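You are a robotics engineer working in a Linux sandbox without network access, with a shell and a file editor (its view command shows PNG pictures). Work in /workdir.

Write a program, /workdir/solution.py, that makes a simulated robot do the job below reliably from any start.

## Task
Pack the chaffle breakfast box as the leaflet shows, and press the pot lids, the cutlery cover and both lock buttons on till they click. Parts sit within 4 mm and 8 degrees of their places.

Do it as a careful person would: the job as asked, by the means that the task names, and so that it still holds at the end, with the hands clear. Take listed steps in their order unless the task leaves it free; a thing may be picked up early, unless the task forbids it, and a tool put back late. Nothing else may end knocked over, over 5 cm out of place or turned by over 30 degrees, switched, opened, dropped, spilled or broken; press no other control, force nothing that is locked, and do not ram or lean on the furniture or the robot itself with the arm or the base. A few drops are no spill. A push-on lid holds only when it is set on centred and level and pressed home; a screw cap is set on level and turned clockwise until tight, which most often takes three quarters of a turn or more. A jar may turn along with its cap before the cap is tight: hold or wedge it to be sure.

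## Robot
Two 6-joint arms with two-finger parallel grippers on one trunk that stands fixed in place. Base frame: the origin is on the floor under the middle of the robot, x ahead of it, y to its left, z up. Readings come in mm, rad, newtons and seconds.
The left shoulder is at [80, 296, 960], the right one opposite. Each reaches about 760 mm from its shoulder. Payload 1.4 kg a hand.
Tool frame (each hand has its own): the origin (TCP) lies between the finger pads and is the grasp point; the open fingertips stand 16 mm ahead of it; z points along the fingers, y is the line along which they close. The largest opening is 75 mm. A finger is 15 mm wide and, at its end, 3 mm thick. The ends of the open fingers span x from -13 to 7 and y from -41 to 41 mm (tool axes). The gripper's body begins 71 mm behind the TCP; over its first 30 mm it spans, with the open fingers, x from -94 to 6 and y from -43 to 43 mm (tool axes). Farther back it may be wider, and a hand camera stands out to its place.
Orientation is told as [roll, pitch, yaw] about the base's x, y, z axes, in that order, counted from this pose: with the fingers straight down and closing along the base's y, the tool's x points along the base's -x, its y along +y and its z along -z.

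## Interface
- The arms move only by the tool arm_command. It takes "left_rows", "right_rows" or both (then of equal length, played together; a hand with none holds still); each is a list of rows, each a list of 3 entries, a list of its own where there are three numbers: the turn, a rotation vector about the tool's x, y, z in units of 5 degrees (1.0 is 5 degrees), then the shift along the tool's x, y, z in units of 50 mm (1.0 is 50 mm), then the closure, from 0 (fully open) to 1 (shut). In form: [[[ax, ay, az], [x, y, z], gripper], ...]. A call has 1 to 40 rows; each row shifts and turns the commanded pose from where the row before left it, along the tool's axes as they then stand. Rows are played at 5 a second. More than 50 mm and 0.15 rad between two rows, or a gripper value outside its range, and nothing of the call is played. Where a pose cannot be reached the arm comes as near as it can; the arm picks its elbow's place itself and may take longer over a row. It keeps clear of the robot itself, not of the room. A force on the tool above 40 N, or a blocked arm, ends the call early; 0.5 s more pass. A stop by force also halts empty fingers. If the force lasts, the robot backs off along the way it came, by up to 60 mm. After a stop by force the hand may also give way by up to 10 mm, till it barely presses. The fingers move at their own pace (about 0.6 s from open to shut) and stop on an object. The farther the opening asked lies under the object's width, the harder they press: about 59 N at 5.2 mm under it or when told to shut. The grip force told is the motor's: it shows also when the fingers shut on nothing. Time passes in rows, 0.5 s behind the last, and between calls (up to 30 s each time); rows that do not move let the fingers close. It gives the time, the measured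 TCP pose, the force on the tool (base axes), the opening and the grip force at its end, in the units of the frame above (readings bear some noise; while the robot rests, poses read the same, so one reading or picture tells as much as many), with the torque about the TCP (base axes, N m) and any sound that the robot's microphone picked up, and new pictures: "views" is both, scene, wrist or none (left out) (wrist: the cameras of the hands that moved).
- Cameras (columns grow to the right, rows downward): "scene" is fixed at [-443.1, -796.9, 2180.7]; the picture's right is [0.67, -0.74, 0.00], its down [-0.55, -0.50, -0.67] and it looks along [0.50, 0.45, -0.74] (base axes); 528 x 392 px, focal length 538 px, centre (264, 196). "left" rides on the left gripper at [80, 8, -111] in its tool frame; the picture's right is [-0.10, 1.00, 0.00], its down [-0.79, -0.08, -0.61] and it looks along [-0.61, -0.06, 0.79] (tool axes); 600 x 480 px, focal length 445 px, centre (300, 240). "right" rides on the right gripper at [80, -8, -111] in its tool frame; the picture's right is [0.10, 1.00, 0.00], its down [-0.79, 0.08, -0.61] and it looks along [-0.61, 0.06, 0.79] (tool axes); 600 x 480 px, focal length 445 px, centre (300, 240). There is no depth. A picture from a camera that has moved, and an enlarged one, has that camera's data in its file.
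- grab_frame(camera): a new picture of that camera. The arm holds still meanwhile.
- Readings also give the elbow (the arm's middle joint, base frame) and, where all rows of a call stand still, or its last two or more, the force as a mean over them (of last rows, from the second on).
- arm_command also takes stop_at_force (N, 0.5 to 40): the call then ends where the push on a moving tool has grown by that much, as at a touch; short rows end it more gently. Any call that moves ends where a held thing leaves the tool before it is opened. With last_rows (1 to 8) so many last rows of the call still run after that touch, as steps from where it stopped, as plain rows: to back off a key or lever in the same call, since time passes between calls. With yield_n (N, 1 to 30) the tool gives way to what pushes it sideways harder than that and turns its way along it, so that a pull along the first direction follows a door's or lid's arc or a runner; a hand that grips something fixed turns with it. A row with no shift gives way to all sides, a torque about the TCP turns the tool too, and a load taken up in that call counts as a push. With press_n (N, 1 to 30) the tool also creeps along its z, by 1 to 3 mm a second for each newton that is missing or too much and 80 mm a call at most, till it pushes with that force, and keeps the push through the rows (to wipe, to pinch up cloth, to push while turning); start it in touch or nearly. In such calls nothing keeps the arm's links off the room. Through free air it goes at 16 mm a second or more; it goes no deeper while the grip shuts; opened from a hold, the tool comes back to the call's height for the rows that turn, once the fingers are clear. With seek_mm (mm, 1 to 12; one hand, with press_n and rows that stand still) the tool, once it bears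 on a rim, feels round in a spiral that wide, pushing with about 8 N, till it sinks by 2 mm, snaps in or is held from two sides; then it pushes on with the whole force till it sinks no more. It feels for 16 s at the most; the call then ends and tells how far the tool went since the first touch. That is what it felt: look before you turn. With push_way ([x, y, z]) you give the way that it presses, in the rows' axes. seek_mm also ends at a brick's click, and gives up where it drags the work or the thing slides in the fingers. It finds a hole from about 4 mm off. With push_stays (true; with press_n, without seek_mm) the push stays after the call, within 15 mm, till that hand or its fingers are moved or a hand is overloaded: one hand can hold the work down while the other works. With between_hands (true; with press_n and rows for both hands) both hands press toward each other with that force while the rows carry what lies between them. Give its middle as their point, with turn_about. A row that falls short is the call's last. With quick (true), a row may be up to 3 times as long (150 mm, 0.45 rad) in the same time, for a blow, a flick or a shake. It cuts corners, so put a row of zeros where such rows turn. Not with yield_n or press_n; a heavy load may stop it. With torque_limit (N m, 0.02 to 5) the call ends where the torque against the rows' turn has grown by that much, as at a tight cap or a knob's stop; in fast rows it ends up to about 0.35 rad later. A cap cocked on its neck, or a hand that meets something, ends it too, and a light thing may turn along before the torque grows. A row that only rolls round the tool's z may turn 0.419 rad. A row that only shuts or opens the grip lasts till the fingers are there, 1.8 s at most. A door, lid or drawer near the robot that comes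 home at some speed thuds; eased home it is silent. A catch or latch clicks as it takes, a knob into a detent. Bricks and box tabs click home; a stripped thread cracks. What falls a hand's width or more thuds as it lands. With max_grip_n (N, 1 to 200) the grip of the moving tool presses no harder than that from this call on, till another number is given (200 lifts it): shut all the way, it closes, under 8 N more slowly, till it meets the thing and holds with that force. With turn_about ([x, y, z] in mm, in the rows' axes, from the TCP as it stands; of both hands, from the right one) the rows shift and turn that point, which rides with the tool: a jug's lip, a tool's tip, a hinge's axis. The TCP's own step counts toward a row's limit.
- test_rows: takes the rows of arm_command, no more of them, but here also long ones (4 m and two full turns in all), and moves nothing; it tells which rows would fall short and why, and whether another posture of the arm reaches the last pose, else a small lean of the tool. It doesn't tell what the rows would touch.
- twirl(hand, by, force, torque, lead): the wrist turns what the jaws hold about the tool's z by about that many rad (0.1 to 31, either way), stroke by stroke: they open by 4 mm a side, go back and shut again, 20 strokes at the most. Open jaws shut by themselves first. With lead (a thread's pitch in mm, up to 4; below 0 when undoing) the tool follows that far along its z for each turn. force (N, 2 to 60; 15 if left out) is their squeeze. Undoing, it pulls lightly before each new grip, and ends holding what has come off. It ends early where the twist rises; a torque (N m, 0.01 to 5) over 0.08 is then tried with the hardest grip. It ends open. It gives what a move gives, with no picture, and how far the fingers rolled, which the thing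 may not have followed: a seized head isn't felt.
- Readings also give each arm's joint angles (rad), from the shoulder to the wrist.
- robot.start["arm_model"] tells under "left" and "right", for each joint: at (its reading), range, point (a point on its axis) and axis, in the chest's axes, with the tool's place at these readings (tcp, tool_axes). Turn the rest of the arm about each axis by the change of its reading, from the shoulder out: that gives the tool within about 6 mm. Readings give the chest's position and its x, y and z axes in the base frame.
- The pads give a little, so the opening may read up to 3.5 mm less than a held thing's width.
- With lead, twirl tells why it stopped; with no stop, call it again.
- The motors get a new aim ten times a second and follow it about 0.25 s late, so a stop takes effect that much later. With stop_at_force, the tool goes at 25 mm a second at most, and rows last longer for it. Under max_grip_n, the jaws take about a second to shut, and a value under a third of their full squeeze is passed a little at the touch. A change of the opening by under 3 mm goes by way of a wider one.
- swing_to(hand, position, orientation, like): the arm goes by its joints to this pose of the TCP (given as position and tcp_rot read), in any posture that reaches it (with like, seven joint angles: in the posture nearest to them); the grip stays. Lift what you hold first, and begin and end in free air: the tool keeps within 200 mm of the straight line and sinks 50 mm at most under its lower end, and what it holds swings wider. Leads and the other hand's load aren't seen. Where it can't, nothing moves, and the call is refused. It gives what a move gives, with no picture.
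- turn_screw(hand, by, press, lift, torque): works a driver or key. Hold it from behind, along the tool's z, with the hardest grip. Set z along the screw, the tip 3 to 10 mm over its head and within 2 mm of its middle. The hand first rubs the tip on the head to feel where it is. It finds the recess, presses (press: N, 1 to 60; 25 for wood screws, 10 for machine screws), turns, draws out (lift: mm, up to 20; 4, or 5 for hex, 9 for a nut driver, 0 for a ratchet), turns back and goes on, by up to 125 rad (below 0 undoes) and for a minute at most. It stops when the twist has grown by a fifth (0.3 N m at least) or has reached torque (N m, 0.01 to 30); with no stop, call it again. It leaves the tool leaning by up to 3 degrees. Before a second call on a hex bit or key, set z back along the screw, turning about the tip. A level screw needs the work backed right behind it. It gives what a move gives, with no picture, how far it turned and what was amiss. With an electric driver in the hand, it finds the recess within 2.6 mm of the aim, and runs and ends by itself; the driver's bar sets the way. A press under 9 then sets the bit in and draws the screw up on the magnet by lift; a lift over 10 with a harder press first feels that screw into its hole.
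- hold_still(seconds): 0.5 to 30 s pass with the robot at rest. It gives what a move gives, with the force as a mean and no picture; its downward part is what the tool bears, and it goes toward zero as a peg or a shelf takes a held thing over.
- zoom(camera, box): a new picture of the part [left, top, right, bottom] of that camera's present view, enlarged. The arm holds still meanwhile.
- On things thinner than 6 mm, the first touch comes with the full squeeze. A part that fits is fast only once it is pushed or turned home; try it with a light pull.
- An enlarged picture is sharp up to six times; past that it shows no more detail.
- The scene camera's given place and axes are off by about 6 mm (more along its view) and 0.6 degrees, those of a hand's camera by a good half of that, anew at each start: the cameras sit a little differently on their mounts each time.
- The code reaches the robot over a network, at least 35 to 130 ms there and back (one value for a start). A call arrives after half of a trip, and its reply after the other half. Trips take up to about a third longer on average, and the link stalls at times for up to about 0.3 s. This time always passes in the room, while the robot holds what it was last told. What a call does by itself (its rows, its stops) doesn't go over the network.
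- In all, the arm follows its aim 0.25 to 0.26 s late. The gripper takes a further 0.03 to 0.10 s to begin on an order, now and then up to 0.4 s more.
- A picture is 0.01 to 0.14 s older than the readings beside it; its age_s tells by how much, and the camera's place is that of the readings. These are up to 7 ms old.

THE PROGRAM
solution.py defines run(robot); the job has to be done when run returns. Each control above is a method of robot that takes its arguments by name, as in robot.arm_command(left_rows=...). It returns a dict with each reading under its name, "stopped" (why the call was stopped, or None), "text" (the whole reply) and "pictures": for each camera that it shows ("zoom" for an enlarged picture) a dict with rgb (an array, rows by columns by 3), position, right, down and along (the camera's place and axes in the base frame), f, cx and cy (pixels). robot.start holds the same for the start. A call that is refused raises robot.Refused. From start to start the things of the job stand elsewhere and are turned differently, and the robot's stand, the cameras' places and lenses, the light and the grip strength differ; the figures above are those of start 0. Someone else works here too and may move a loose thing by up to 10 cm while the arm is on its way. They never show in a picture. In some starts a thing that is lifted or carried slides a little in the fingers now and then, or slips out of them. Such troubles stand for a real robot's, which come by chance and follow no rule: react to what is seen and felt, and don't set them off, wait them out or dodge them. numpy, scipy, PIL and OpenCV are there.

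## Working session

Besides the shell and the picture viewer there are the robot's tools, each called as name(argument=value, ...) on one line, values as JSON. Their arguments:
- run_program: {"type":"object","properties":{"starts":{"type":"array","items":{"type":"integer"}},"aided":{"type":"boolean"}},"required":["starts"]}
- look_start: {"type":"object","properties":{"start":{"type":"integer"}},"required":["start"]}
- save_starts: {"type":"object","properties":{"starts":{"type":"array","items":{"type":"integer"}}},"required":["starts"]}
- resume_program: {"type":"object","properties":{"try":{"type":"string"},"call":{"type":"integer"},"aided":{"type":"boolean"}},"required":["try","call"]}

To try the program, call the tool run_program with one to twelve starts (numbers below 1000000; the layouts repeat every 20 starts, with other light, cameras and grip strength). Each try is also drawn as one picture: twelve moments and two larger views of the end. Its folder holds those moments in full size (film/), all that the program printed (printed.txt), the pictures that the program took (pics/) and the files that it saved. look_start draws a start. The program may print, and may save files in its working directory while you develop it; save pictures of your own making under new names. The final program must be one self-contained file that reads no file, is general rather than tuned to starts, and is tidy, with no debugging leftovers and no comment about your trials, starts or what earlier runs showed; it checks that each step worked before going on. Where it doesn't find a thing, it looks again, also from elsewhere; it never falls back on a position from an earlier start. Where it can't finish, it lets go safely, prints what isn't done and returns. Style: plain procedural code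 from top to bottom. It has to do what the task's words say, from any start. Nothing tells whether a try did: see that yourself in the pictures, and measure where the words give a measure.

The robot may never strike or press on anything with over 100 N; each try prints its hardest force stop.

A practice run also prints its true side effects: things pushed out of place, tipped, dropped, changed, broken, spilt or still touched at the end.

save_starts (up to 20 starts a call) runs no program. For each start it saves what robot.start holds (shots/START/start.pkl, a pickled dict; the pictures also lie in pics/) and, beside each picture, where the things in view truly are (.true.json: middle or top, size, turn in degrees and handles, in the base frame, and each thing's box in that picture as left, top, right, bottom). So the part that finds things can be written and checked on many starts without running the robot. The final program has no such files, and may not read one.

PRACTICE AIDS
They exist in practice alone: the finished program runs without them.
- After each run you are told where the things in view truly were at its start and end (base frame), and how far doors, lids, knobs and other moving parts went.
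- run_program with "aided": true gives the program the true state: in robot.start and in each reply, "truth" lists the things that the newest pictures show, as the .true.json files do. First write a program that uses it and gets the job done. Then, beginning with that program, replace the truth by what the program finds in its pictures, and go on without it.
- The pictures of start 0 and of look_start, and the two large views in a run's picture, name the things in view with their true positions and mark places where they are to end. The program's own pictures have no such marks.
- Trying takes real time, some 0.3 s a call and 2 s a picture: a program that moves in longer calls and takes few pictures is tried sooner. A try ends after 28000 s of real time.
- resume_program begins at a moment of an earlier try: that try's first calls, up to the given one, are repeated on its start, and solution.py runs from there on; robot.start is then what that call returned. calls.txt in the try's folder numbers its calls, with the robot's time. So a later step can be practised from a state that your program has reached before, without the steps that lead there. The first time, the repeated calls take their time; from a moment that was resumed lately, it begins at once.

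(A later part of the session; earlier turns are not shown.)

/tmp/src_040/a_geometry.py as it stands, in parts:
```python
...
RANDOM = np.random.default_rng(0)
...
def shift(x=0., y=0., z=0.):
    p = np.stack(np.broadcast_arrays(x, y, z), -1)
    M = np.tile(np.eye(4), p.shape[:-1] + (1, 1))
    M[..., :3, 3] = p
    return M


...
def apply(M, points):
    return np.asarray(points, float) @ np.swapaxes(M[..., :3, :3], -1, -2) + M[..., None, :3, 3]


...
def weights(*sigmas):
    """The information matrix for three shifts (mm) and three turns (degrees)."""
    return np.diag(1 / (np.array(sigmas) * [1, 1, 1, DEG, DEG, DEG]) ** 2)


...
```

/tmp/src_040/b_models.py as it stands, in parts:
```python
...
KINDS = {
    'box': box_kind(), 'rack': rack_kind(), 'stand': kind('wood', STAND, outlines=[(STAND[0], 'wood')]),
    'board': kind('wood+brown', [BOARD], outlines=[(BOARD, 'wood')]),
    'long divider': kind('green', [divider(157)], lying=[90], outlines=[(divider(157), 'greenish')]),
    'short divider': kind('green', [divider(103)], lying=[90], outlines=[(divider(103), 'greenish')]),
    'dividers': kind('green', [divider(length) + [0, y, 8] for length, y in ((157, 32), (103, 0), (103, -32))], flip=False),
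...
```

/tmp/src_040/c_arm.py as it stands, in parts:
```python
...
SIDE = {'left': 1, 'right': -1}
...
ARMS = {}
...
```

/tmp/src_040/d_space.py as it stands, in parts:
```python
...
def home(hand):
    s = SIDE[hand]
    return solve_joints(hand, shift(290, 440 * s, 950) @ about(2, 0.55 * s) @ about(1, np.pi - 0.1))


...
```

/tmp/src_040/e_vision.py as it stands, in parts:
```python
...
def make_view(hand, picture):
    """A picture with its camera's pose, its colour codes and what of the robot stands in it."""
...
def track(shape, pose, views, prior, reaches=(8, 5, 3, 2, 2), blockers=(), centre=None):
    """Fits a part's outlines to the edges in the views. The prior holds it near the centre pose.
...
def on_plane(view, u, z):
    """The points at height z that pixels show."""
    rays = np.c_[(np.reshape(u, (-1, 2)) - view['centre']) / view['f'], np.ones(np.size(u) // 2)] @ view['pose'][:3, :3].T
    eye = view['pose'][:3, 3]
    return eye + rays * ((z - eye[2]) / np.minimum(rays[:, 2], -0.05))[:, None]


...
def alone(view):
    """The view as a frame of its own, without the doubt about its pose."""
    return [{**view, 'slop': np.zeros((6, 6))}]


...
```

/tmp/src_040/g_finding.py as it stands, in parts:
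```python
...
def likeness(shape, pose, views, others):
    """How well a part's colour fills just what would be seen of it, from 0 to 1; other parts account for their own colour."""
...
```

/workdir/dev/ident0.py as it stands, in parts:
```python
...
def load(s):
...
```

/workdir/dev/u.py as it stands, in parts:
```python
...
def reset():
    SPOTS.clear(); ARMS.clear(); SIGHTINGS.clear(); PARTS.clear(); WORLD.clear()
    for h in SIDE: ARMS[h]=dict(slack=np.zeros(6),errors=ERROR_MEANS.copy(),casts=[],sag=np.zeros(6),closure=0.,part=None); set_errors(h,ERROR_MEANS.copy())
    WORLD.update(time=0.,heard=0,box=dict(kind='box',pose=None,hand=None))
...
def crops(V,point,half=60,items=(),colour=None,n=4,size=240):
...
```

View /tmp/m.png

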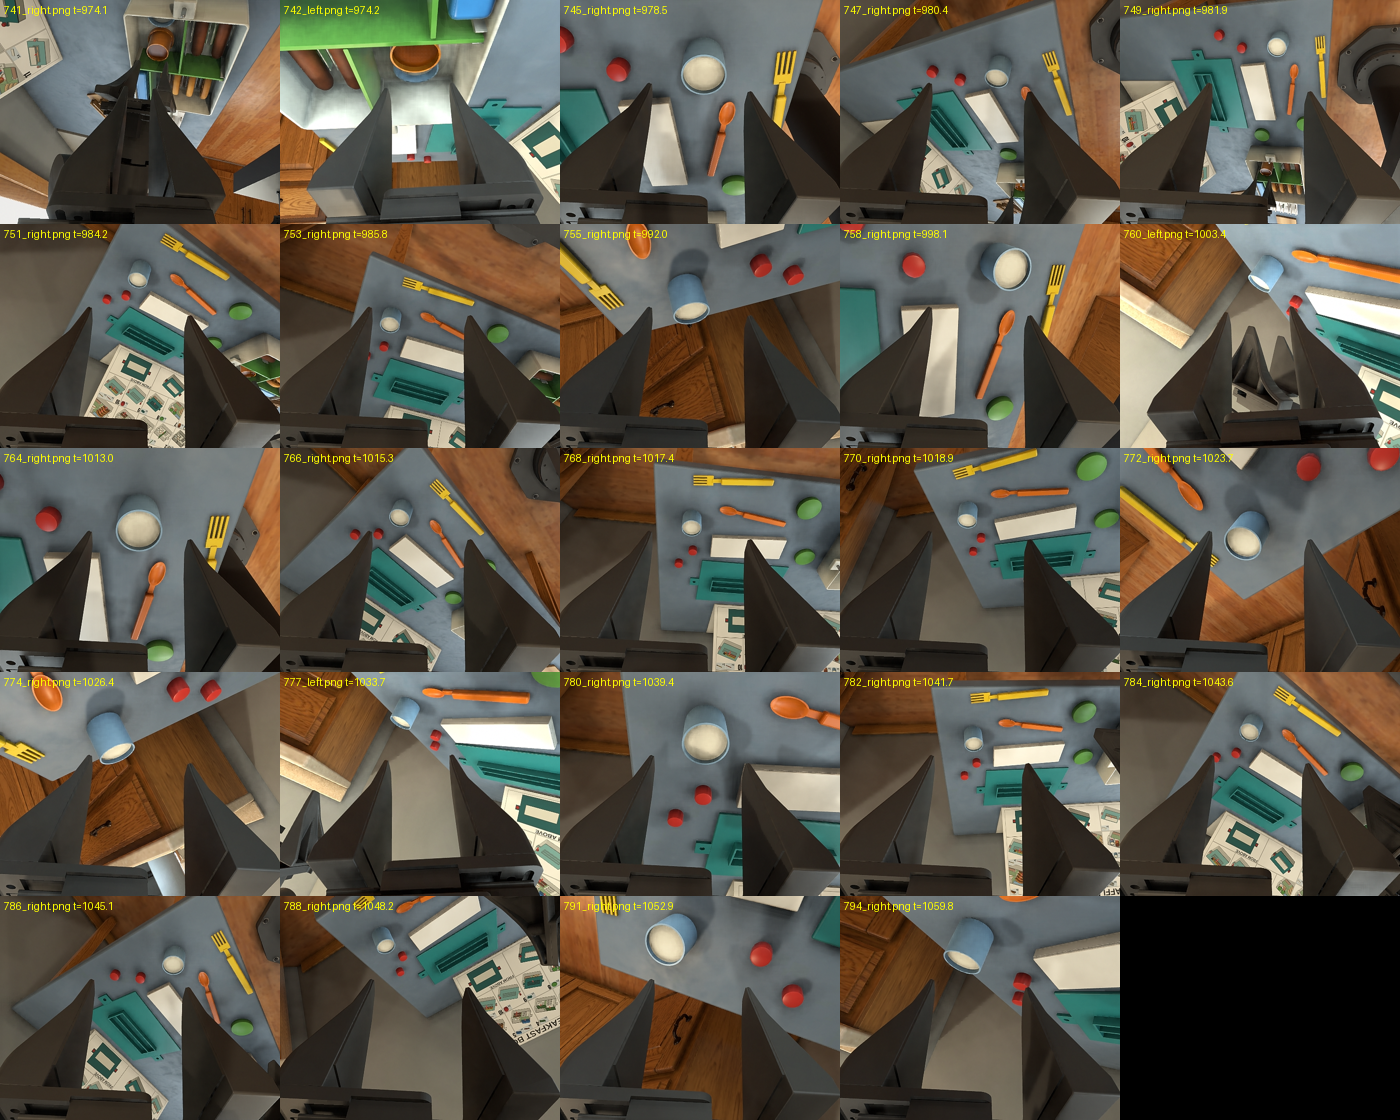

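```bash
cd /workdir; cat src/e_vision.py
```

```text
# ---------------------------------------------------------------- seeing

def colour_tables():
    a, b, light = np.meshgrid((np.arange(192) - 96) / 48, (np.arange(192) - 120) / 48, 3 + np.arange(16) / 6, indexing='ij')
    hue, strength = (np.arctan2(-b, a) / DEG + 60) % 360 - 60, np.hypot(a, b)

    def within(v, low, high, soft):
        return np.clip(np.minimum(v - low, high - v) / soft + 0.5, 0, 1)
    tables = {name: within(hue, h0, h1, 5) * within(np.log(strength + 0.05), np.log(max(s0 + 0.05, 1e-3)), np.log(s1 + 0.05), 0.2)
              * within(light, l0, 9, 0.3) for name, (h0, h1, s0, s1, l0) in COLOURS.items()}
    for name in ('white', 'pale', 'table'):
        tables[name][(light > 5.4) & (strength < 0.3)] = name != 'table'
    return {name: table.astype(np.float32).ravel() for name, table in tables.items()}


COLOUR_TABLES = colour_tables()


def colour_cast(casts, chroma):
    """The table's colour as a camera shows it: the bluest of the greys, taken over that camera's first pictures."""
    usual = np.array([-0.09, 0.06])
    greys = chroma[norm(chroma - usual) < 0.28]
    if len(greys) > 2000 and len(casts) < 25:
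        table = greys[np.argsort(greys[:, 0] - greys[:, 1])[600:601]]
        for _ in range(7):
            table = greys[norm(greys - table.mean(0)) < 0.07]
        if len(table) > 2000:
            casts.append(table.mean(0))
    return np.median(casts or [usual], 0)


def make_view(hand, picture):
    """A picture with its camera's pose, its colour codes and what of the robot stands in it."""
    arm = ARMS[hand]
    rgb = picture['rgb'].astype(np.float32)
    logs = np.log(cv2.GaussianBlur(rgb, (0, 0), 0.9) + 10)
    a, b, light = logs[..., 0] - logs[..., 1], logs[..., 2] - logs[..., 1], logs @ np.float32([0.33, 0.34, 0.33])
    cast = colour_cast(arm['casts'], np.stack([a, b], -1)[::4, ::4][abs(light[::4, ::4] - 4.85) < 0.5])
    i, j, k = (np.clip(v + 0.5, 0, n - 1).astype(np.int32) for v, n in
               (((a - cast[0]) * 48 + 96, 192), ((b - cast[1]) * 48 + 120, 192), ((light - 3) * 6, 16)))
    view = dict(hand=hand, soft=cv2.GaussianBlur(np.sqrt(rgb + 4) * 512, (0, 0), 0.7).astype(np.int16), codes=(i * 192 + j) * 16 + k,
                f=picture['f'], centre=np.array([picture['cx'], picture['cy']]) - 0.5,
                states={h: (a['q'].copy(), a['slack'].copy(), a['opening']) for h, a in ARMS.items()})
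    return pose_view(view)


def spread_at(pose, mm, degrees):
    """The covariance, in the base frame, of shifts and of turns about a pose's origin."""
    return adjoint(pose) @ np.linalg.inv(weights(mm, mm, mm, degrees, degrees, degrees)) @ adjoint(pose).T


def pose_view(view):
    """Sets a view's pose, and the robot in it, by the present calibration."""
    view['robot'] = []
    for hand, (q, slack, opening) in view['states'].items():
        frames = links(hand, q + error_terms(hand, q, slack) @ ARMS[hand]['errors'][6:30])
        view['robot'] += arm_solids(frames, opening, hand != view['hand'])
        if hand == view['hand']:
            view['pose'] = frames[6] @ mount(hand)
    view['slop'] = spread_at(view['pose'] @ shift(z=150), 0.7, 0.15)
    view['free'] = np.pad(1 - paint(view, view['robot']), 1)
    return view


def take(hand):
    return make_view(hand, read(WORLD['robot'].grab_frame(camera=hand))['pictures'][hand])


def colour_map(view, colours):
    return np.max([COLOUR_TABLES[colour][view['codes']] for colour in set(colours.split('+'))], 0)


def lookup(image, u):
    """The values of the pixels nearest to places in an image."""
    rows, columns = image.shape[:2]
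    return image[np.clip(u[..., 1] + 0.5, 0, rows - 1).astype(int), np.clip(u[..., 0] + 0.5, 0, columns - 1).astype(int)]


def pixels(view, points):
    """Where points in the camera's frame appear."""
    return points[..., :2] / np.maximum(points[..., 2:], 1) * view['f'] + view['centre']


def paint(view, solids):
    """The mask of the pixels that solids cover."""
    mask = np.zeros(view['codes'].shape, np.uint8)
    back = inverse(view['pose'])
    for _, corners in solids:
        X = apply(back, corners)
        ahead, behind = X[X[:, 2] >= 20], X[X[:, 2] < 20]
        if len(ahead):
            t = (ahead[:, None, 2:] - 20) / (ahead[:, None, 2:] - behind[:, 2:])
            X = np.vstack([ahead, (ahead[:, None] + t * (behind - ahead[:, None])).reshape(-1, 3)])
            cv2.fillConvexPoly(mask, cv2.convexHull(pixels(view, X).round().astype(np.int32)), 1)
    return mask


def solids_of(parts):
    return [s for p in parts for s in moved(p['pose'], KINDS[p['kind']]['solids'])]


def outline(view, pose, shape, blockers, spacing=5):
    """Visible points of a part's outlines: place on the part, normal in the picture, colour."""
    M = inverse(view['pose']) @ pose
    found = []
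    for corners, colour in shape['outlines']:
        X = apply(M, corners)
        if X[:, 2].min() < 15:
            continue
        u = pixels(view, X)
        start = cv2.convexHull(u.astype(np.float32), returnPoints=False)[:, 0]
        end = np.roll(start, -1)
        side = u[end] - u[start]
        length = norm(side) + 1e-9
        done = np.r_[0, np.cumsum(length)]
        s = np.arange(spacing / 2, done[-1], spacing)
        k = np.searchsorted(done, s) - 1
        t, first, last = (s - done[k]) / length[k], X[start[k], 2], X[end[k], 2]
        t = t * first / (t * first + (1 - t) * last)
        found.append(np.c_[corners[start[k]] + t[:, None] * (corners[end[k]] - corners[start[k]]),
                           side[k, 1] / length[k], -side[k, 0] / length[k],
                           np.full(len(s), list(COLOURS).index(colour) if colour else -1)])
    points = np.vstack(found + [np.zeros((0, 6))])
    X = apply(M, points[:, :3])
    half = np.array(view['codes'].shape[::-1]) / 2
    inside = (abs(pixels(view, X) - half) < half - 5).all(1)
    points, X, eye = points[inside], apply(view['pose'], X[inside]), view['pose'][:3, 3]
    return points[~hidden(X, eye, moved(pose, shape['solids']) + view['robot'] + blockers)]


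def linearised(view, pose, points):
    """Where outline points appear, and how they move along their normals when the part moves."""
    M = inverse(view['pose']) @ pose
    X, n = apply(M, points[:, :3]), points[:, 3:5]
    g = (np.c_[n, -(X[:, :2] * n).sum(1) / X[:, 2]] * view['f'] / X[:, 2:]) @ M[:3, :3]
    return pixels(view, X), np.c_[g, np.cross(points[:, :3], g)]


def edges(view, u, points, reach):
    """The way from each point to the likeliest edge along its normal (px), and its weight."""
    n, t = points[:, 3:5], np.arange(-reach - 3, reach + 4)
    line = (u[:, None] + t[:, None] * n[:, None]).astype(np.float32)
    aside = (1.5 * n[:, None, ::-1] * [-1, 1]).astype(np.float32)
    profile = sum(cv2.remap(view['soft'], line + k * aside, None, cv2.INTER_LINEAR, borderMode=cv2.BORDER_REPLICATE)
                  for k in (-1, 0, 1)) / np.float32(192)
    slope = norm(profile[:, 3:-1] - profile[:, 1:-3]) / 2
    g = slope[:, 1:-1]
    score = np.where((g >= slope[:, :-2]) & (g > slope[:, 2:]), np.minimum(g, 8 + 0.1 * g), 0)
    codes = lookup(view['codes'], line)
    belongs = np.ones(g.shape)
    for index in np.unique(points[points[:, 5] >= 0, 5]):
        these = points[:, 5] == index
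        p = COLOUR_TABLES[list(COLOURS)[int(index)]][codes[these]]
        inner = np.max([p[:, :-6], p[:, 1:-5], p[:, 2:-4]], 0)
        belongs[these] = 0.1 + 0.9 * inner * (1 - 0.3 * (p[:, 5:-1] + p[:, 6:]))
    score = score * belongs * np.exp(-(t[3:-3] / reach) ** 2)
    k, i = score.argmax(1), np.arange(len(u))
    before, peak, after = slope[i, k], slope[i, k + 1], slope[i, k + 2]
    way = t[k + 3] + np.clip(0.5 * (before - after) / (before - 2 * peak + after - 1e-9), -0.5, 0.5)
    return way, np.clip((peak - 1) / 3, 0, 1) * (score[i, k] > 0) * np.minimum(1, 2.5 * belongs[i, k])


def track(shape, pose, views, prior, reaches=(8, 5, 3, 2, 2), blockers=(), centre=None):
    """Fits a part's outlines to the edges in the views. The prior holds it near the centre pose.

    Each view may be off by its own slop. Returns the pose, the information that the pictures give about it,
    the share of the outline that lies on edges, the number of points that were to be seen,
    and for each view by itself its information and its pull on the pose.
    """
    centre = pose if centre is None else centre
    apart = np.zeros((len(views), 6))
    for turn, reach in enumerate(reaches):
        if turn % 3 == 0:
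            sets = [outline(view, pose @ screw(v), shape, list(blockers)) for view, v in zip(views, apart)]
        local, found = adjoint(inverse(pose)), []
        for k, (view, points) in enumerate(zip(views, sets)):
            if len(points) > 3:
                u, J = linearised(view, pose @ screw(apart[k]), points)
                found.append((k, J, *edges(view, u, points, reach), local @ view['slop'] @ local.T))
        if not found:
            return pose, np.zeros((6, 6)), 0., 0, []
        offset, before, step = unscrew(inverse(centre) @ pose), apart.copy(), np.zeros(6)
        for width in (0.7, 0.35, 0.25, 0.25):
            terms, evidence = [], []
            for k, J, way, weight, slop in found:
                w = weight / (1 + ((way - J @ (step + apart[k] - before[k])) / (reach * width)) ** 2) / (0.6 * reach) ** 2
                H = J.T @ (J * w[:, None])
                evidence.append((views[k], H, J.T @ (w * way) + H @ before[k]))
                terms.append(np.linalg.solve(np.eye(6) + H @ slop, np.c_[H, evidence[-1][2]]))
            information, pull = np.sum(terms, 0)[:, :6], np.sum(terms, 0)[:, 6]
            step = np.linalg.solve(information + prior, pull - prior @ offset)
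            for (k, *_, slop), term in zip(found, terms):
                apart[k] = slop @ (term[:, 6] - term[:, :6] @ step)
        pose = pose @ screw(step)
    fits = np.concatenate([weight * (abs(way - J @ (step + apart[k] - before[k])) < 1.2) for k, J, way, weight, _ in found])
    return pose, information, fits.mean(), len(fits), [(view, H, pull - H @ step) for view, H, pull in evidence]


COMPASS = np.float32([np.cos(np.arange(20) * np.pi / 10), np.sin(np.arange(20) * np.pi / 10)])


def overlap(view, maps, shape, poses):
    """How well a part at each pose fills a patch of its colour and ends where that ends."""
    colour, seen = maps
    X = apply(inverse(view['pose']) @ poses, shape['hull'])
    u = pixels(view, X).astype(np.float32)
    each = np.arange(len(u))[:, None]
    corners = u[each, (u @ COMPASS).argmax(1)]
    sides = np.roll(corners, -1, 1) - corners
    length = norm(sides) + 1e-6
    done = np.cumsum(length, 1)
    s = (np.arange(28, dtype=np.float32) + 0.5) / 28 * done[:, -1:]
    k = (done[:, None] < s[..., None]).sum(2)
    along = sides[each, k] / length[each, k, None]
    rim = corners[each, k] + along * (s - done[each, k] + length[each, k])[..., None]
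    middle, out = rim.mean(1, keepdims=True), along[..., ::-1] * np.float32([1, -1])
    total = 0.
    for scale, margin, gain in ((0.3, 0, 0.25), (0.65, 0, 0.35), (0.92, 0, 0.4), (1.03, 2.5, -0.35), (1.14, 4, -0.25)):
        p = middle + (rim - middle) * scale + out * margin + 1
        total = total + gain * (lookup(seen, p) * (lookup(colour, p) - (0.3 if gain > 0 else 0))).mean(1)
    return np.where(X[..., 2].min(1) > 30, total, 0)


def hunting_maps(view, shape, blockers=()):
    return np.pad(colour_map(view, shape['colour']), 1), view['free'] * np.pad(1 - paint(view, blockers), 1)


def hunt(shape, poses, views, maps, spread, rounds=6, keep=12):
    """Improves candidate poses by trial; the columns of spread are the moves that are tried."""
    scores = np.zeros(0)
    for turn in range(rounds + 1):
        scores = sum(overlap(view, m, shape, poses) for view, m in zip(views, maps))
        best = np.argsort(-scores)[:keep]
        if turn == rounds:
            return poses[best], scores[best]
        moves = RANDOM.normal(size=(len(best), 20, spread.shape[1])) @ spread.T * 0.65 ** turn
        moves[:, 0] = 0
        poses = (poses[best, None] @ screw(moves.reshape(-1, 6)).reshape(len(best), 20, 4, 4)).reshape(-1, 4, 4)


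def on_plane(view, u, z):
    """The points at height z that pixels show."""
    rays = np.c_[(np.reshape(u, (-1, 2)) - view['centre']) / view['f'], np.ones(np.size(u) // 2)] @ view['pose'][:3, :3].T
    eye = view['pose'][:3, 3]
    return eye + rays * ((z - eye[2]) / np.minimum(rays[:, 2], -0.05))[:, None]


# ---------------------------------------------------------------- calibrating on the box

# An arm's errors: its camera's mount, the four terms of error_terms for each joint, and the place of its base.
ERROR_UNITS = np.r_[np.ones(3), np.full(27, DEG), np.ones(3), DEG, DEG]
ERROR_MEANS = ERROR_UNITS * np.r_[0, 0, 0, -0.3, 0, 0,
                                  0, 0.2, 0, 0, 0, 0,
                                  0, 0.035, 0.02, 0.33, 0.25, 0,
                                  -0.085, 0, 0, 0, -0.03, -0.05,
                                  0, 0, 0, 0.05, 0.115, 0,
                                  0, 0, -2.9, 0, -0.75]
ERROR_SIGMAS = ERROR_UNITS * np.r_[2.3, 2.3, 4.3, 0.2, 0.15, 0.27,
                                   0.4, 0.15, 0.25, 2.3, 1.1, 2.5,
                                   0.01, 0.01, 0.012, 0.05, 0.25, 0.01,
                                   0.03, 0.012, 0.012, 0.02, 0.015, 0.012,
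                                   0.01, 0.03, 0.01, 0.03, 0.035, 0.01,
                                   10, 2, 1.5, 0.23, 0.21]
JOINT_NOISE = np.array([0.05, 0.03, 0.03, 0.03, 0.03, 0.03]) * DEG
SIGHTINGS = []
SPOTS = []


def camera_model(hand, q, slack):
    """The camera's pose, and how it moves (base frame) with the arm's errors and with its joints."""
    terms = error_terms(hand, q, slack)
    frames = links(hand, q + terms @ ARMS[hand]['errors'][6:30])
    camera, screws = frames[6] @ mount(hand), joint_screws(hand, frames)
    return camera, np.c_[adjoint(camera), screws @ terms, adjoint(ARMS[hand]['base'])[:, :5]], screws


def calibrate(rounds=3):
    """Fits both arms' errors, and the poses of things that stand flat on the table, to all sightings of them."""
    n = len(ERROR_SIGMAS)
    for _ in range(rounds):
        H = np.zeros((2 * n + 6 * len(SPOTS),) * 2)
        g = np.zeros(len(H))
        for k, arm in enumerate(ARMS.values()):
            H[k * n:k * n + n, k * n:k * n + n] = np.diag(ERROR_SIGMAS ** -2)
            g[k * n:k * n + n] = (ERROR_MEANS - arm['errors']) / ERROR_SIGMAS ** 2
        for k, spot in enumerate(SPOTS):
            at, flat = slice(2 * n + 6 * k, 2 * n + 6 * k + 6), weights(300, 300, 0.3, 0.05, 0.05, 90)
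            H[at, at] = flat
            g[at] = flat @ unscrew(inverse(spot) @ shift(*spot[:2, 3], TABLE) @ about(2, heading(spot)))
        for hand, q, slack, things in SIGHTINGS:
            camera, by_errors, by_joints = camera_model(hand, q, slack)
            first, J = list(ARMS).index(hand) * n, np.zeros((6 * len(things), len(H)))
            misses, spreads, local = [], [], np.vstack([adjoint(inverse(SPOTS[k])) for k, _, _ in things])
            J[:, first:first + n] = -local @ by_errors
            for i, (k, seen, spread) in enumerate(things):
                J[6 * i:6 * i + 6, 2 * n + 6 * k:2 * n + 6 * k + 6] = np.eye(6)
                misses.append(unscrew(inverse(SPOTS[k]) @ camera @ seen))
                loose = local[6 * i:6 * i + 6] @ by_joints * JOINT_NOISE
                spreads.append((spread + loose @ loose.T) * (misses[-1] @ np.linalg.solve(spread + loose @ loose.T, misses[-1]) / 20) + spread)
            loose = local @ by_joints * JOINT_NOISE
            WJ = np.linalg.solve(block_diag(*spreads) + loose @ loose.T, J)
            H, g = H + J.T @ WJ, g + WJ.T @ np.concatenate(misses)
        step = np.linalg.solve(H, g)
        for k, (hand, arm) in enumerate(ARMS.items()):
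            set_errors(hand, arm['errors'] + step[k * n:k * n + n])
        SPOTS[:] = [spot @ screw(v) for spot, v in zip(SPOTS, step[2 * n:].reshape(-1, 6))]


def note_sightings(view, fits):
    """Keeps for the calibration what single fits in a view gave, by the number of the thing's spot."""
    floor = np.linalg.inv(weights(0.2, 0.2, 0.2, 0.07, 0.07, 0.04))
    things = [(k, inverse(view['pose']) @ pose, 1.5 * np.linalg.inv(information + weights(30, 30, 30, 10, 10, 10)) + floor)
              for k, (pose, information, *_) in fits.items()]
    if things:
        SIGHTINGS.append((view['hand'], *view['states'][view['hand']][:2], things))


def alone(view):
    """The view as a frame of its own, without the doubt about its pose."""
    return [{**view, 'slop': np.zeros((6, 6))}]


def search_box(view, guess=None):
    """Looks for the box in one view whose pose may be some degrees off; returns the best fit."""
    shape, view = KINDS['box'], alone(view)[0]
    maps = hunting_maps(view, shape)
    if guess is None:
        rows, columns = np.nonzero(cv2.erode(maps[0] * maps[1], np.ones((9, 9)))[::4, ::4] > 0.5)
        if len(rows) < 30:
            return None
        k = RANDOM.integers(len(rows), size=2500)
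        x, y, _ = on_plane(view, np.c_[columns[k], rows[k]] * 4., TABLE + 30).T
        poses = shift(x, y, TABLE) @ about(2, RANDOM.uniform(0, np.pi, len(k)))
    else:
        poses = guess @ screw(RANDOM.normal(size=(500, 6)) * [22, 22, 5, 0.02, 0.02, 0.08])
    order = np.argsort(-overlap(view, maps, shape, poses))[:150]
    poses, fits = poses[order], []
    for _ in range(5 if guess is None else 2):
        if not len(poses):
            break
        alike = (norm(poses[:, :2, 3] - poses[0, :2, 3]) < 45) & (abs(np.sin(heading(poses) - heading(poses[0]))) < 0.4)
        pose = hunt(shape, poses[alike], [view], [maps], np.diag([12, 12, 8, 0.035, 0.035, 0.08]), keep=8)[0][0]
        poses = poses[~alike]
        coarse = {**shape, 'outlines': shape['outlines'][:1]}
        pose = track(coarse, pose, [view], weights(30, 30, 15, 3, 3, 8), (18, 14, 10, 8, 6, 4))[0]
        for flip in (0, np.pi) if guess is None else (0,):
            fits.append(track(shape, pose @ about(2, flip), [view], weights(10, 10, 10, 2, 2, 3), (7, 5, 4, 3, 2, 2)))
        if max(fit[2] * (fit[3] > 200) for fit in fits) > 0.65:
            break
    return max(fits, key=lambda fit: fit[2] * min(fit[3], 300))
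```

```bash
cd /workdir; for d in runs/03[359]_*; do echo $d $(grep -o "cheese pot s[0-9.na]*" $d/log.txt | awk '{print $3}' | tr '\n' ' '); done; grep -c "cheese" runs/03[67]*/printed.txt | grep -v ":1$"; sed -n 160,242p src/g_finding.py
```

```text
runs/033_start40 s0.95 s0.78 s0.46 s0.74 s0.71 s0.69 s0.71
runs/033_start42 s0.91 s0.71 s0.79 s0.87 s0.83 s0.74
runs/033_start44 s0.91 s0.85 s0.83 s0.67
runs/033_start47 s0.89 s0.59 s0.92 s0.60 s0.93 s0.57 s0.94 s0.61 s0.93 s0.53 s0.88 s0.66 s0.92 s0.61 s0.93 s0.65 s0.95 s0.64 s0.92 s0.63 s0.94 s0.50 s0.93 s0.65 s0.94 s0.61 s0.92 s0.63 s0.95 s0.66 s0.93 s0.65 s0.98 s0.97 s1.00 s0.95 s1.00 s0.85 s0.98 s0.79
runs/033_start51 s0.75 s0.71 s0.66 s0.78
runs/033_start63 s0.94 s0.61 s0.86 s0.86 s0.80 s0.75
runs/033_start65 s0.90 s0.69 s0.85 s0.86 s0.87 s0.80
runs/033_start92 s1.00 s0.71 s0.99 s0.87 s0.84 s0.88
runs/035_start112 s0.99 s0.81 s0.96 s0.67 s0.65 s0.88
runs/035_start54 s0.92 s0.90 s0.83 s0.78
runs/035_start58 s0.88 s0.74 s0.88 s0.91 s0.82 s0.61
runs/035_start62 s0.96 s0.81 s0.00 s0.43 s0.85 s0.77 s0.62
runs/035_start64 s0.91 s0.89 s0.70 s0.65
runs/035_start67 s0.82 s0.90 s0.69 s0.80
runs/035_start85 s0.98 s0.87 s0.54 s0.94 s0.90 s0.81 s0.78
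runs/035_start99 s0.97 s0.78 s0.98 s0.84 s0.64 s0.66
runs/039_start151 s0.72 s0.72 s0.69 s0.83
runs/039_start153 s0.81 s0.64 s0.52 s0.95 s0.90 s0.62 s0.80
runs/039_start160 s0.99 s0.85 s0.82 s0.82 s0.82 s0.79
runs/039_start162 s0.93 s0.76 s0.94 s0.86 s0.90 s0.79
runs/039_start163 s0.87 s0.65 s0.91 s0.90 s0.83 s0.80
runs/039_start167 s0.97 s0.85 s0.84 s0.63
runs/039_start168 s0.96 s0.78 s0.88 s0.89 s0.84 s0.60
runs/039_start177 s0.98 s0.83 s0.97 s0.70 s0.56 s0.63
runs/036_start106/printed.txt:2
runs/036_start109/printed.txt:4
runs/036_start116/printed.txt:2
runs/037_start127/printed.txt:2
    return both / (either + 40)


def credit(shape, pose, views, others):
    """A mark up to 1 for how well a part at a pose agrees with the nearest views, in its edges and in its colour."""
    middle = apply(pose, [shape['middle']])[0]
    views, others = best_views(views, middle, 6), near(middle, others)
    support, count = track(shape, pose, views, weights(*[0.01] * 6), (3, 2), solids_of(others))[2:4]
    return (support * count / (count + 10) + likeness(shape, pose, views, others)) / 2


def clashes(shape, pose, others, flat=False):
    """Whether a part at this pose would be inside another; one that is to stand flat on the table needs that to be bare."""
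    core = apply(pose, shape['middle'] + 0.5 * (shape['cloud'] - shape['middle']))
    core[:, 2] = TABLE + 3 if flat else core[:, 2]
    return any(((core @ planes[:, :3].T + planes[:, 3]).max(1) < 1.5).mean() > 0.3 for planes, _ in solids_of(others))


def likeliest(shape, poses, views, others, flat=False):
    """The credit of the best of some poses, and that pose. A slab that stands or lies is likelier than one that leans."""
    marks = [(credit(shape, pose, views, others) - 0.25 * abs(pose[2, 1:3]).min() * (len(shape['rests']) > 1), pose)
             for pose in poses if not clashes(shape, pose, others, flat)]
    return max(marks, key=lambda mark: mark[0], default=(0., None))


def find(name, views, low, high, wanted=1, flat=False):
    """The poses of up to so many parts of a kind that are not yet known, the surest first."""
    shape, others, fits, found = KINDS[name], standing(), [], []
    for seed in seeds(shape, views, low, high, 2 * wanted + 12, flat):
        sure = [dict(kind=name, pose=pose) for mark, pose in fits if mark > 0.68]
        if len(sure) < wanted and not clashes(shape, shift(z=9 * (not flat)) @ seed[0], others + sure, flat):
            poses = [pose for start in seed for pose in fit_at(shape, start, views, others + sure, flat)]
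            fits.append(likeliest(shape, poses, views, others + sure, flat))
    for mark, pose in sorted(fits, key=lambda fit: -fit[0]):
        if len(found) < wanted and mark > 0.4 and not clashes(shape, pose, found):
            found.append(dict(kind=name, pose=pose))
    return [part['pose'] for part in found]


def recalibrate(views, things):
    """Adds the sightings of things that stand flat on the table to the calibration."""
    first = len(SPOTS)
    SPOTS.extend(thing['pose'] for thing in things)
    for view in views:
        fits = {}
        for k, thing in enumerate(things):
            if sees(view, apply(thing['pose'], KINDS[thing['kind']]['hull'])).mean() > 0.45:
                fit = fit_part(thing, alone(view), weights(3, 3, 3, 0.6, 0.6, 1.5), (7, 4, 3, 2))
                if fit[2] > 0.6 and fit[3] > 20:
                    fits[first + k] = fit
        note_sightings(view, fits)
    calibrate(5)
    for thing, pose in zip(things, SPOTS[first:]):
        follow(thing, pose)
    for view in views:
        pose_view(view)


def patches(mask, opened=1, closed=1):
    """The connected patches of a mask, the largest first."""
    mask = cv2.morphologyEx(mask.astype(np.uint8), cv2.MORPH_CLOSE, np.ones((closed, closed)))
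    _, labels, stats, _ = cv2.connectedComponentsWithStats(cv2.morphologyEx(mask, cv2.MORPH_OPEN, np.ones((opened, opened))))
    return [labels == 1 + k for k in np.argsort(-stats[1:, 4])[:12]]


def map_table(views):
    """Marks how far the table reaches, and how high the leaflet and the surroundings may be."""
    step, box = 4, WORLD['box']['pose'][:2, 3]
    bare, pale = (votes(views, colour, ORIGIN + step / 2, np.array(MAP_SIZE) // step, TABLE, step) for colour in ('table', 'white'))
    x, y = np.indices(bare.shape) * step + ORIGIN[:, None, None] + step / 2
    top = patches(bare > 0.45, opened=3, closed=7)[0]
    (front, back), (right, left) = (np.percentile(v[top], (0.3, 99.7)) for v in (x, y))
    table = (x > front) & (x < back) & (y > right) & (y < left)
    heights = np.maximum(np.clip(0.8 * np.maximum(y - left - 15, right - 15 - y), 0, 110), np.clip(8 * (x - back - 5), 0, 300))
    for leaflet in patches(table & (pale > 0.3) & (bare < 0.15) & (x > box[0] + 130), opened=5, closed=15)[:1]:
        across = np.flatnonzero(leaflet.sum(0) > 0.4 * leaflet.sum(0).max())
        foot = np.percentile([x[(bare[:, k] > 0.5) & (x[:, k] < back - 80), k].max(initial=front) for k in across], 80)
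        across = across[bare[abs(x[:, 0] - foot - 26) < 18][:, across].mean(0) < 0.4]
        across = max(np.split(across, np.flatnonzero(np.diff(across) > 8) + 1), key=len)
        beside = np.maximum(y[0, across[0]] - y, y - y[0, across[-1]]) if len(across) else np.inf
        heights = np.maximum(heights, np.where((x > foot + 8) & (beside < 4), np.minimum(1.4 * (x - foot), 300), 0))
    WORLD['table'] = np.kron(table, np.ones((step, step))).astype(bool)
    WORLD['fixtures'] = np.kron(TABLE + heights, np.ones((step, step))).astype(np.float32)
```

```bash
cd /workdir; sed -n 148,161p src/g_finding.py; grep -n "def hidden" -A16 src/a_geometry.py; grep -n "def solid\b" -A10 src/a_geometry.py; cat > dev/pot.py <<'E'
import sys; sys.path.insert(0,'/workdir/dev')
from u import *
import json,glob,os
from PIL import Image
def views_of(run,names):
    reset()
    for h in SIDE: ARMS[h].update(q=home(h),opening=60.)
    fs=sorted((int(f.split('_')[0]),f) for f in os.listdir(run+'/pics') if f.endswith('png') and 'scene' not in f)
    for _,f in fs[:45]:
        h=f.split('_')[1][:-4]
        if h in SIDE: make_view(h,dict(rgb=np.array(Image.open(run+'/pics/'+f).convert('RGB')),f=445,cx=300,cy=240))
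    V=[]
    for n in names:
        f=glob.glob(run+'/pics/%03d_*.png'%n)[0]; J=json.load(open(f[:-3]+'json')); h='left' if 'left' in f else 'right'
        rgb=np.array(Image.open(f).convert('RGB')); v=make_view(h,dict(rgb=rgb,**{k:J[k] for k in('f','cx','cy')})); v['rgb']=rgb
        P=shift(*J['position']); P[:3,:3]=np.c_[J['right'],J['down'],J['along']]; v['pose']=P; v['robot']=[]; v['free']=v['free']*0+1; V.append(alone(v)[0])
    return V
if __name__=='__main__':
    spots={745:(703-560,72),764:(138,530-448),780:(705-560,738-672),794:(968-840,948-896),791:(670-560,942-896),774:(110,738-672),755:(688-560,298-224),772:(1247-1120,537-448)}
    V=views_of('/workdir/runs/040_start206',spots); S=KINDS['cheese pot']; ims=[]; out=[]
    for v,(n,u) in zip(V,spots.items()):
        u=np.array(u)*600/280; p=on_plane(v,u,765)[0]; best=None
        for k in range(30):
            f=track(S,shift(*(p[:2]+RANDOM.normal(size=2)*4),740+RANDOM.normal()*6),[v],weights(20,20,12,3,3,1),(10,7,5,3,2,2))
            if best is None or f[2]>best[2]: best=f
        print(n,best[2:4],likeness(S,best[0],[v],[])); out.append((v,best[0]))
        ims+=crops([v],apply(best[0],[S['middle']])[0],36,[(S,best[0])],'pale',1,330)[:2]
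    cv2.imwrite('/tmp/m.png',np.vstack([np.hstack(ims[i:i+4]) for i in range(0,16,4)])[...,::-1]); pickle.dump(out,open('/tmp/pot.pkl','wb'))
E
python3 dev/pot.py
```

```text
    both, either = 0., 0.
    for view in views:
        u, eye = pixels(view, apply(inverse(view['pose']) @ pose, shape['hull'])), view['pose'][:3, 3]
        margin = 0.3 * np.ptp(u, axis=0).max()
        u = np.stack(np.meshgrid(*np.linspace(u.min(0) - margin, u.max(0) + margin, 48).T), -1).reshape(-1, 2)
        u = u[lookup(view['free'], u + 1) > 0]
        rays = np.c_[(u - view['centre']) / view['f'], np.ones(len(u))] @ view['pose'][:3, :3].T
        ends = [ray_ends(eye, rays, moved(pose, shape['solids'])) - 1] + [ray_ends(eye, rays, solids_of([other])) for other in others]
        first, shown = np.argmin([(TABLE - 6 - eye[2]) / np.minimum(rays[:, 2], -0.01)] + ends, 0), lookup(colour_map(view, shape['colour']), u)
        shares = np.bincount(first, shown, 2) / (np.bincount(first, minlength=2) + 1e-6)
        stray = np.where(first == 0, WORLD['table'][cells(on_plane(view, u, TABLE))], (first > 1) & (shares[first] < 0.3))
        both, either = both + shown[first == 1].sum(), either + (first == 1).sum() + shown[stray].sum()
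    return both / (either + 40)

139:def hidden(points, eye, solids):
140-    """Which points the solids hide from the eye."""
141-    if not len(points):
142-        return np.zeros(0, bool)
143-    length = norm(eye - points)
144-    rays = (eye - points) / length[:, None]
145-    ends = np.c_[np.vstack([points.min(0), points.max(0), eye])]
146-    low, high = ends.min(0) - 12, ends.max(0) + 12
147-    close = [planes for planes, corners in solids if (corners.max(0) > low).all() and (corners.min(0) < high).all()]
148-    if not close:
149-        return np.zeros(len(points), bool)
150-    starts = np.cumsum([0] + [len(p) for p in close[:-1]])
151-    planes = np.vstack(close)
152-    slope = planes[:, :3] @ rays.T
153-    t = -(planes[:, :3] @ points.T + planes[:, 3:]) / np.where(abs(slope) < 1e-9, 1e-9, slope)
154-    enter = np.maximum.reduceat(np.where(slope <= -1e-9, t, 0.6), starts)
155-    leave = np.minimum.reduceat(np.where(slope > -1e-9, t, length), starts)
117:def solid(corners, grow=0.):
118-    """The bounding planes and the corners of a convex body."""
119-    planes = np.unique(np.round(ConvexHull(corners).equations, 4), axis=0)
120-    return planes - [0, 0, 0, grow], corners
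121-
122-
123-def moved(M, solids):
124-    back = inverse(M)
125-    return [(planes @ back, apply(M, corners)) for planes, corners in solids]
126-
127-Traceback (most recent call last):
  File "/workdir/dev/pot.py", line 26, in <module>
    print(n,best[2:4],likeness(S,best[0],[v],[])); out.append((v,best[0]))
                      ~~~~~~~~^^^^^^^^^^^^^^^^^^
  File "/workdir/dev/core.py", line 1439, in likeness
    stray = np.where(first == 0, WORLD['table'][cells(on_plane(view, u, TABLE))], (first > 1) & (shares[first] < 0.3))
                                 ~~~~~^^^^^^^^^
KeyError: 'table'
```

View /tmp/m.png

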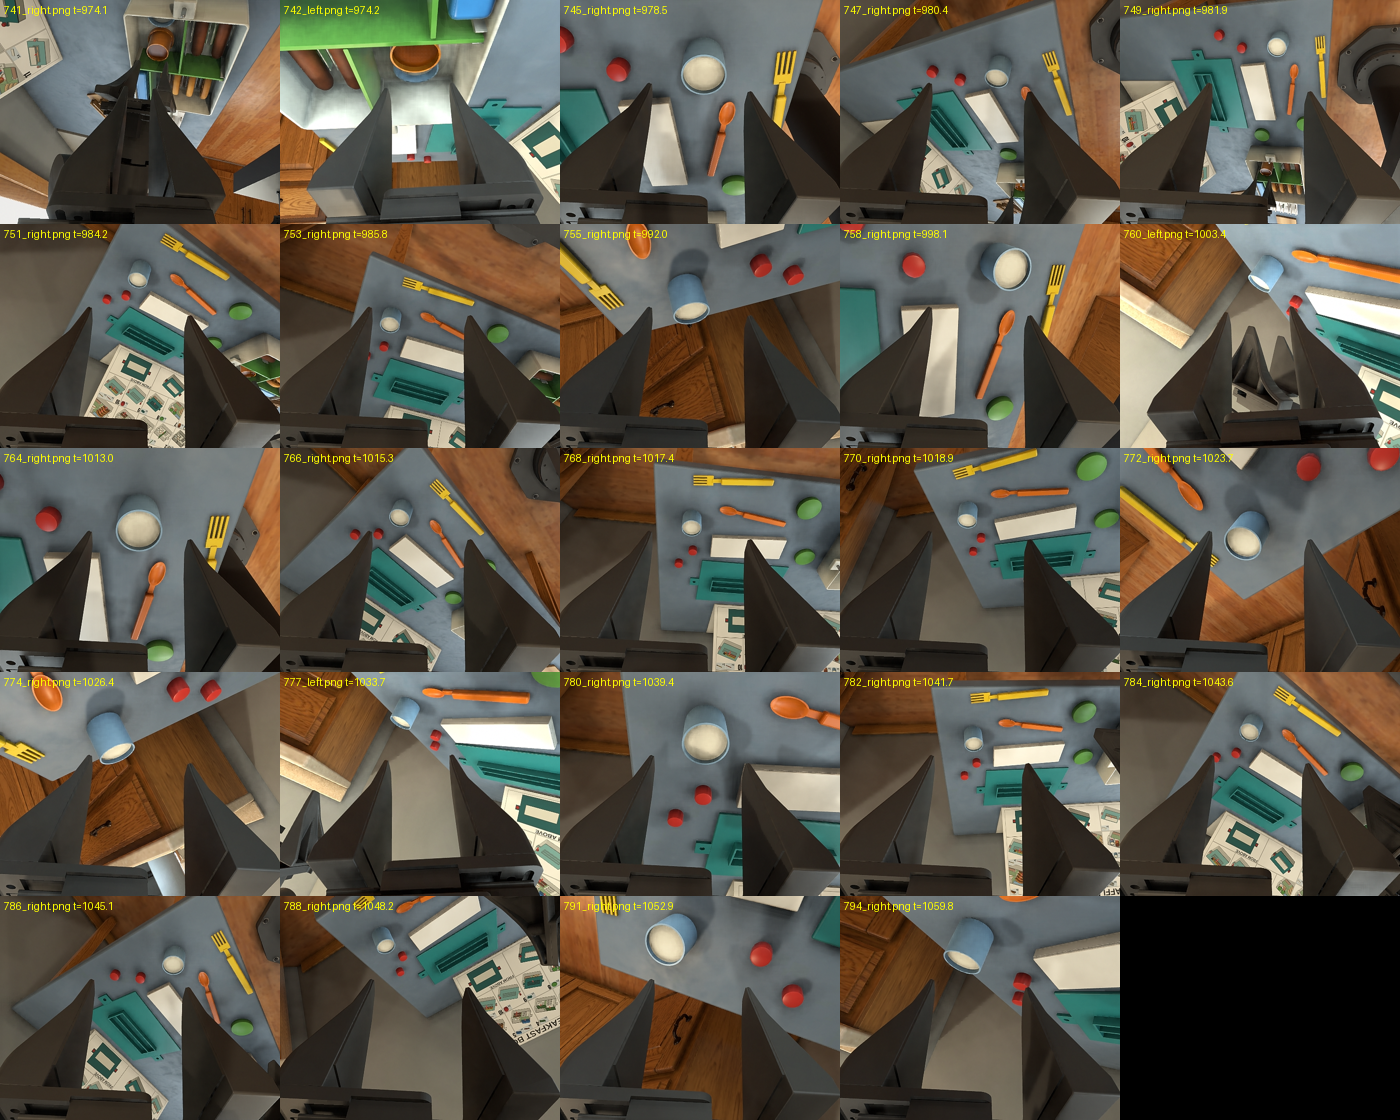

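```bash
cd /workdir; sed -i "s/^    reset()$/    reset(); WORLD['table']=np.ones(MAP_SIZE,bool)/" dev/pot.py; python3 dev/pot.py
```

```text
745 (np.float64(0.5450594526934225), 120) 0.5499694250377993
764 (np.float64(0.5439043523462126), 122) 0.6013641278397357
780 (np.float64(0.7767506299253595), 128) 0.6377500653987486
794 (np.float64(0.7899479973045062), 108) 0.6261263077617356
791 (np.float64(0.7292260584752943), 118) 0.35550549618555766
774 (np.float64(0.8240592594378281), 101) 0.48066070391285814
755 (np.float64(0.7845579270273447), 100) 0.49283323052898015
772 (np.float64(0.8490628636028686), 105) 0.4768726418969087
```

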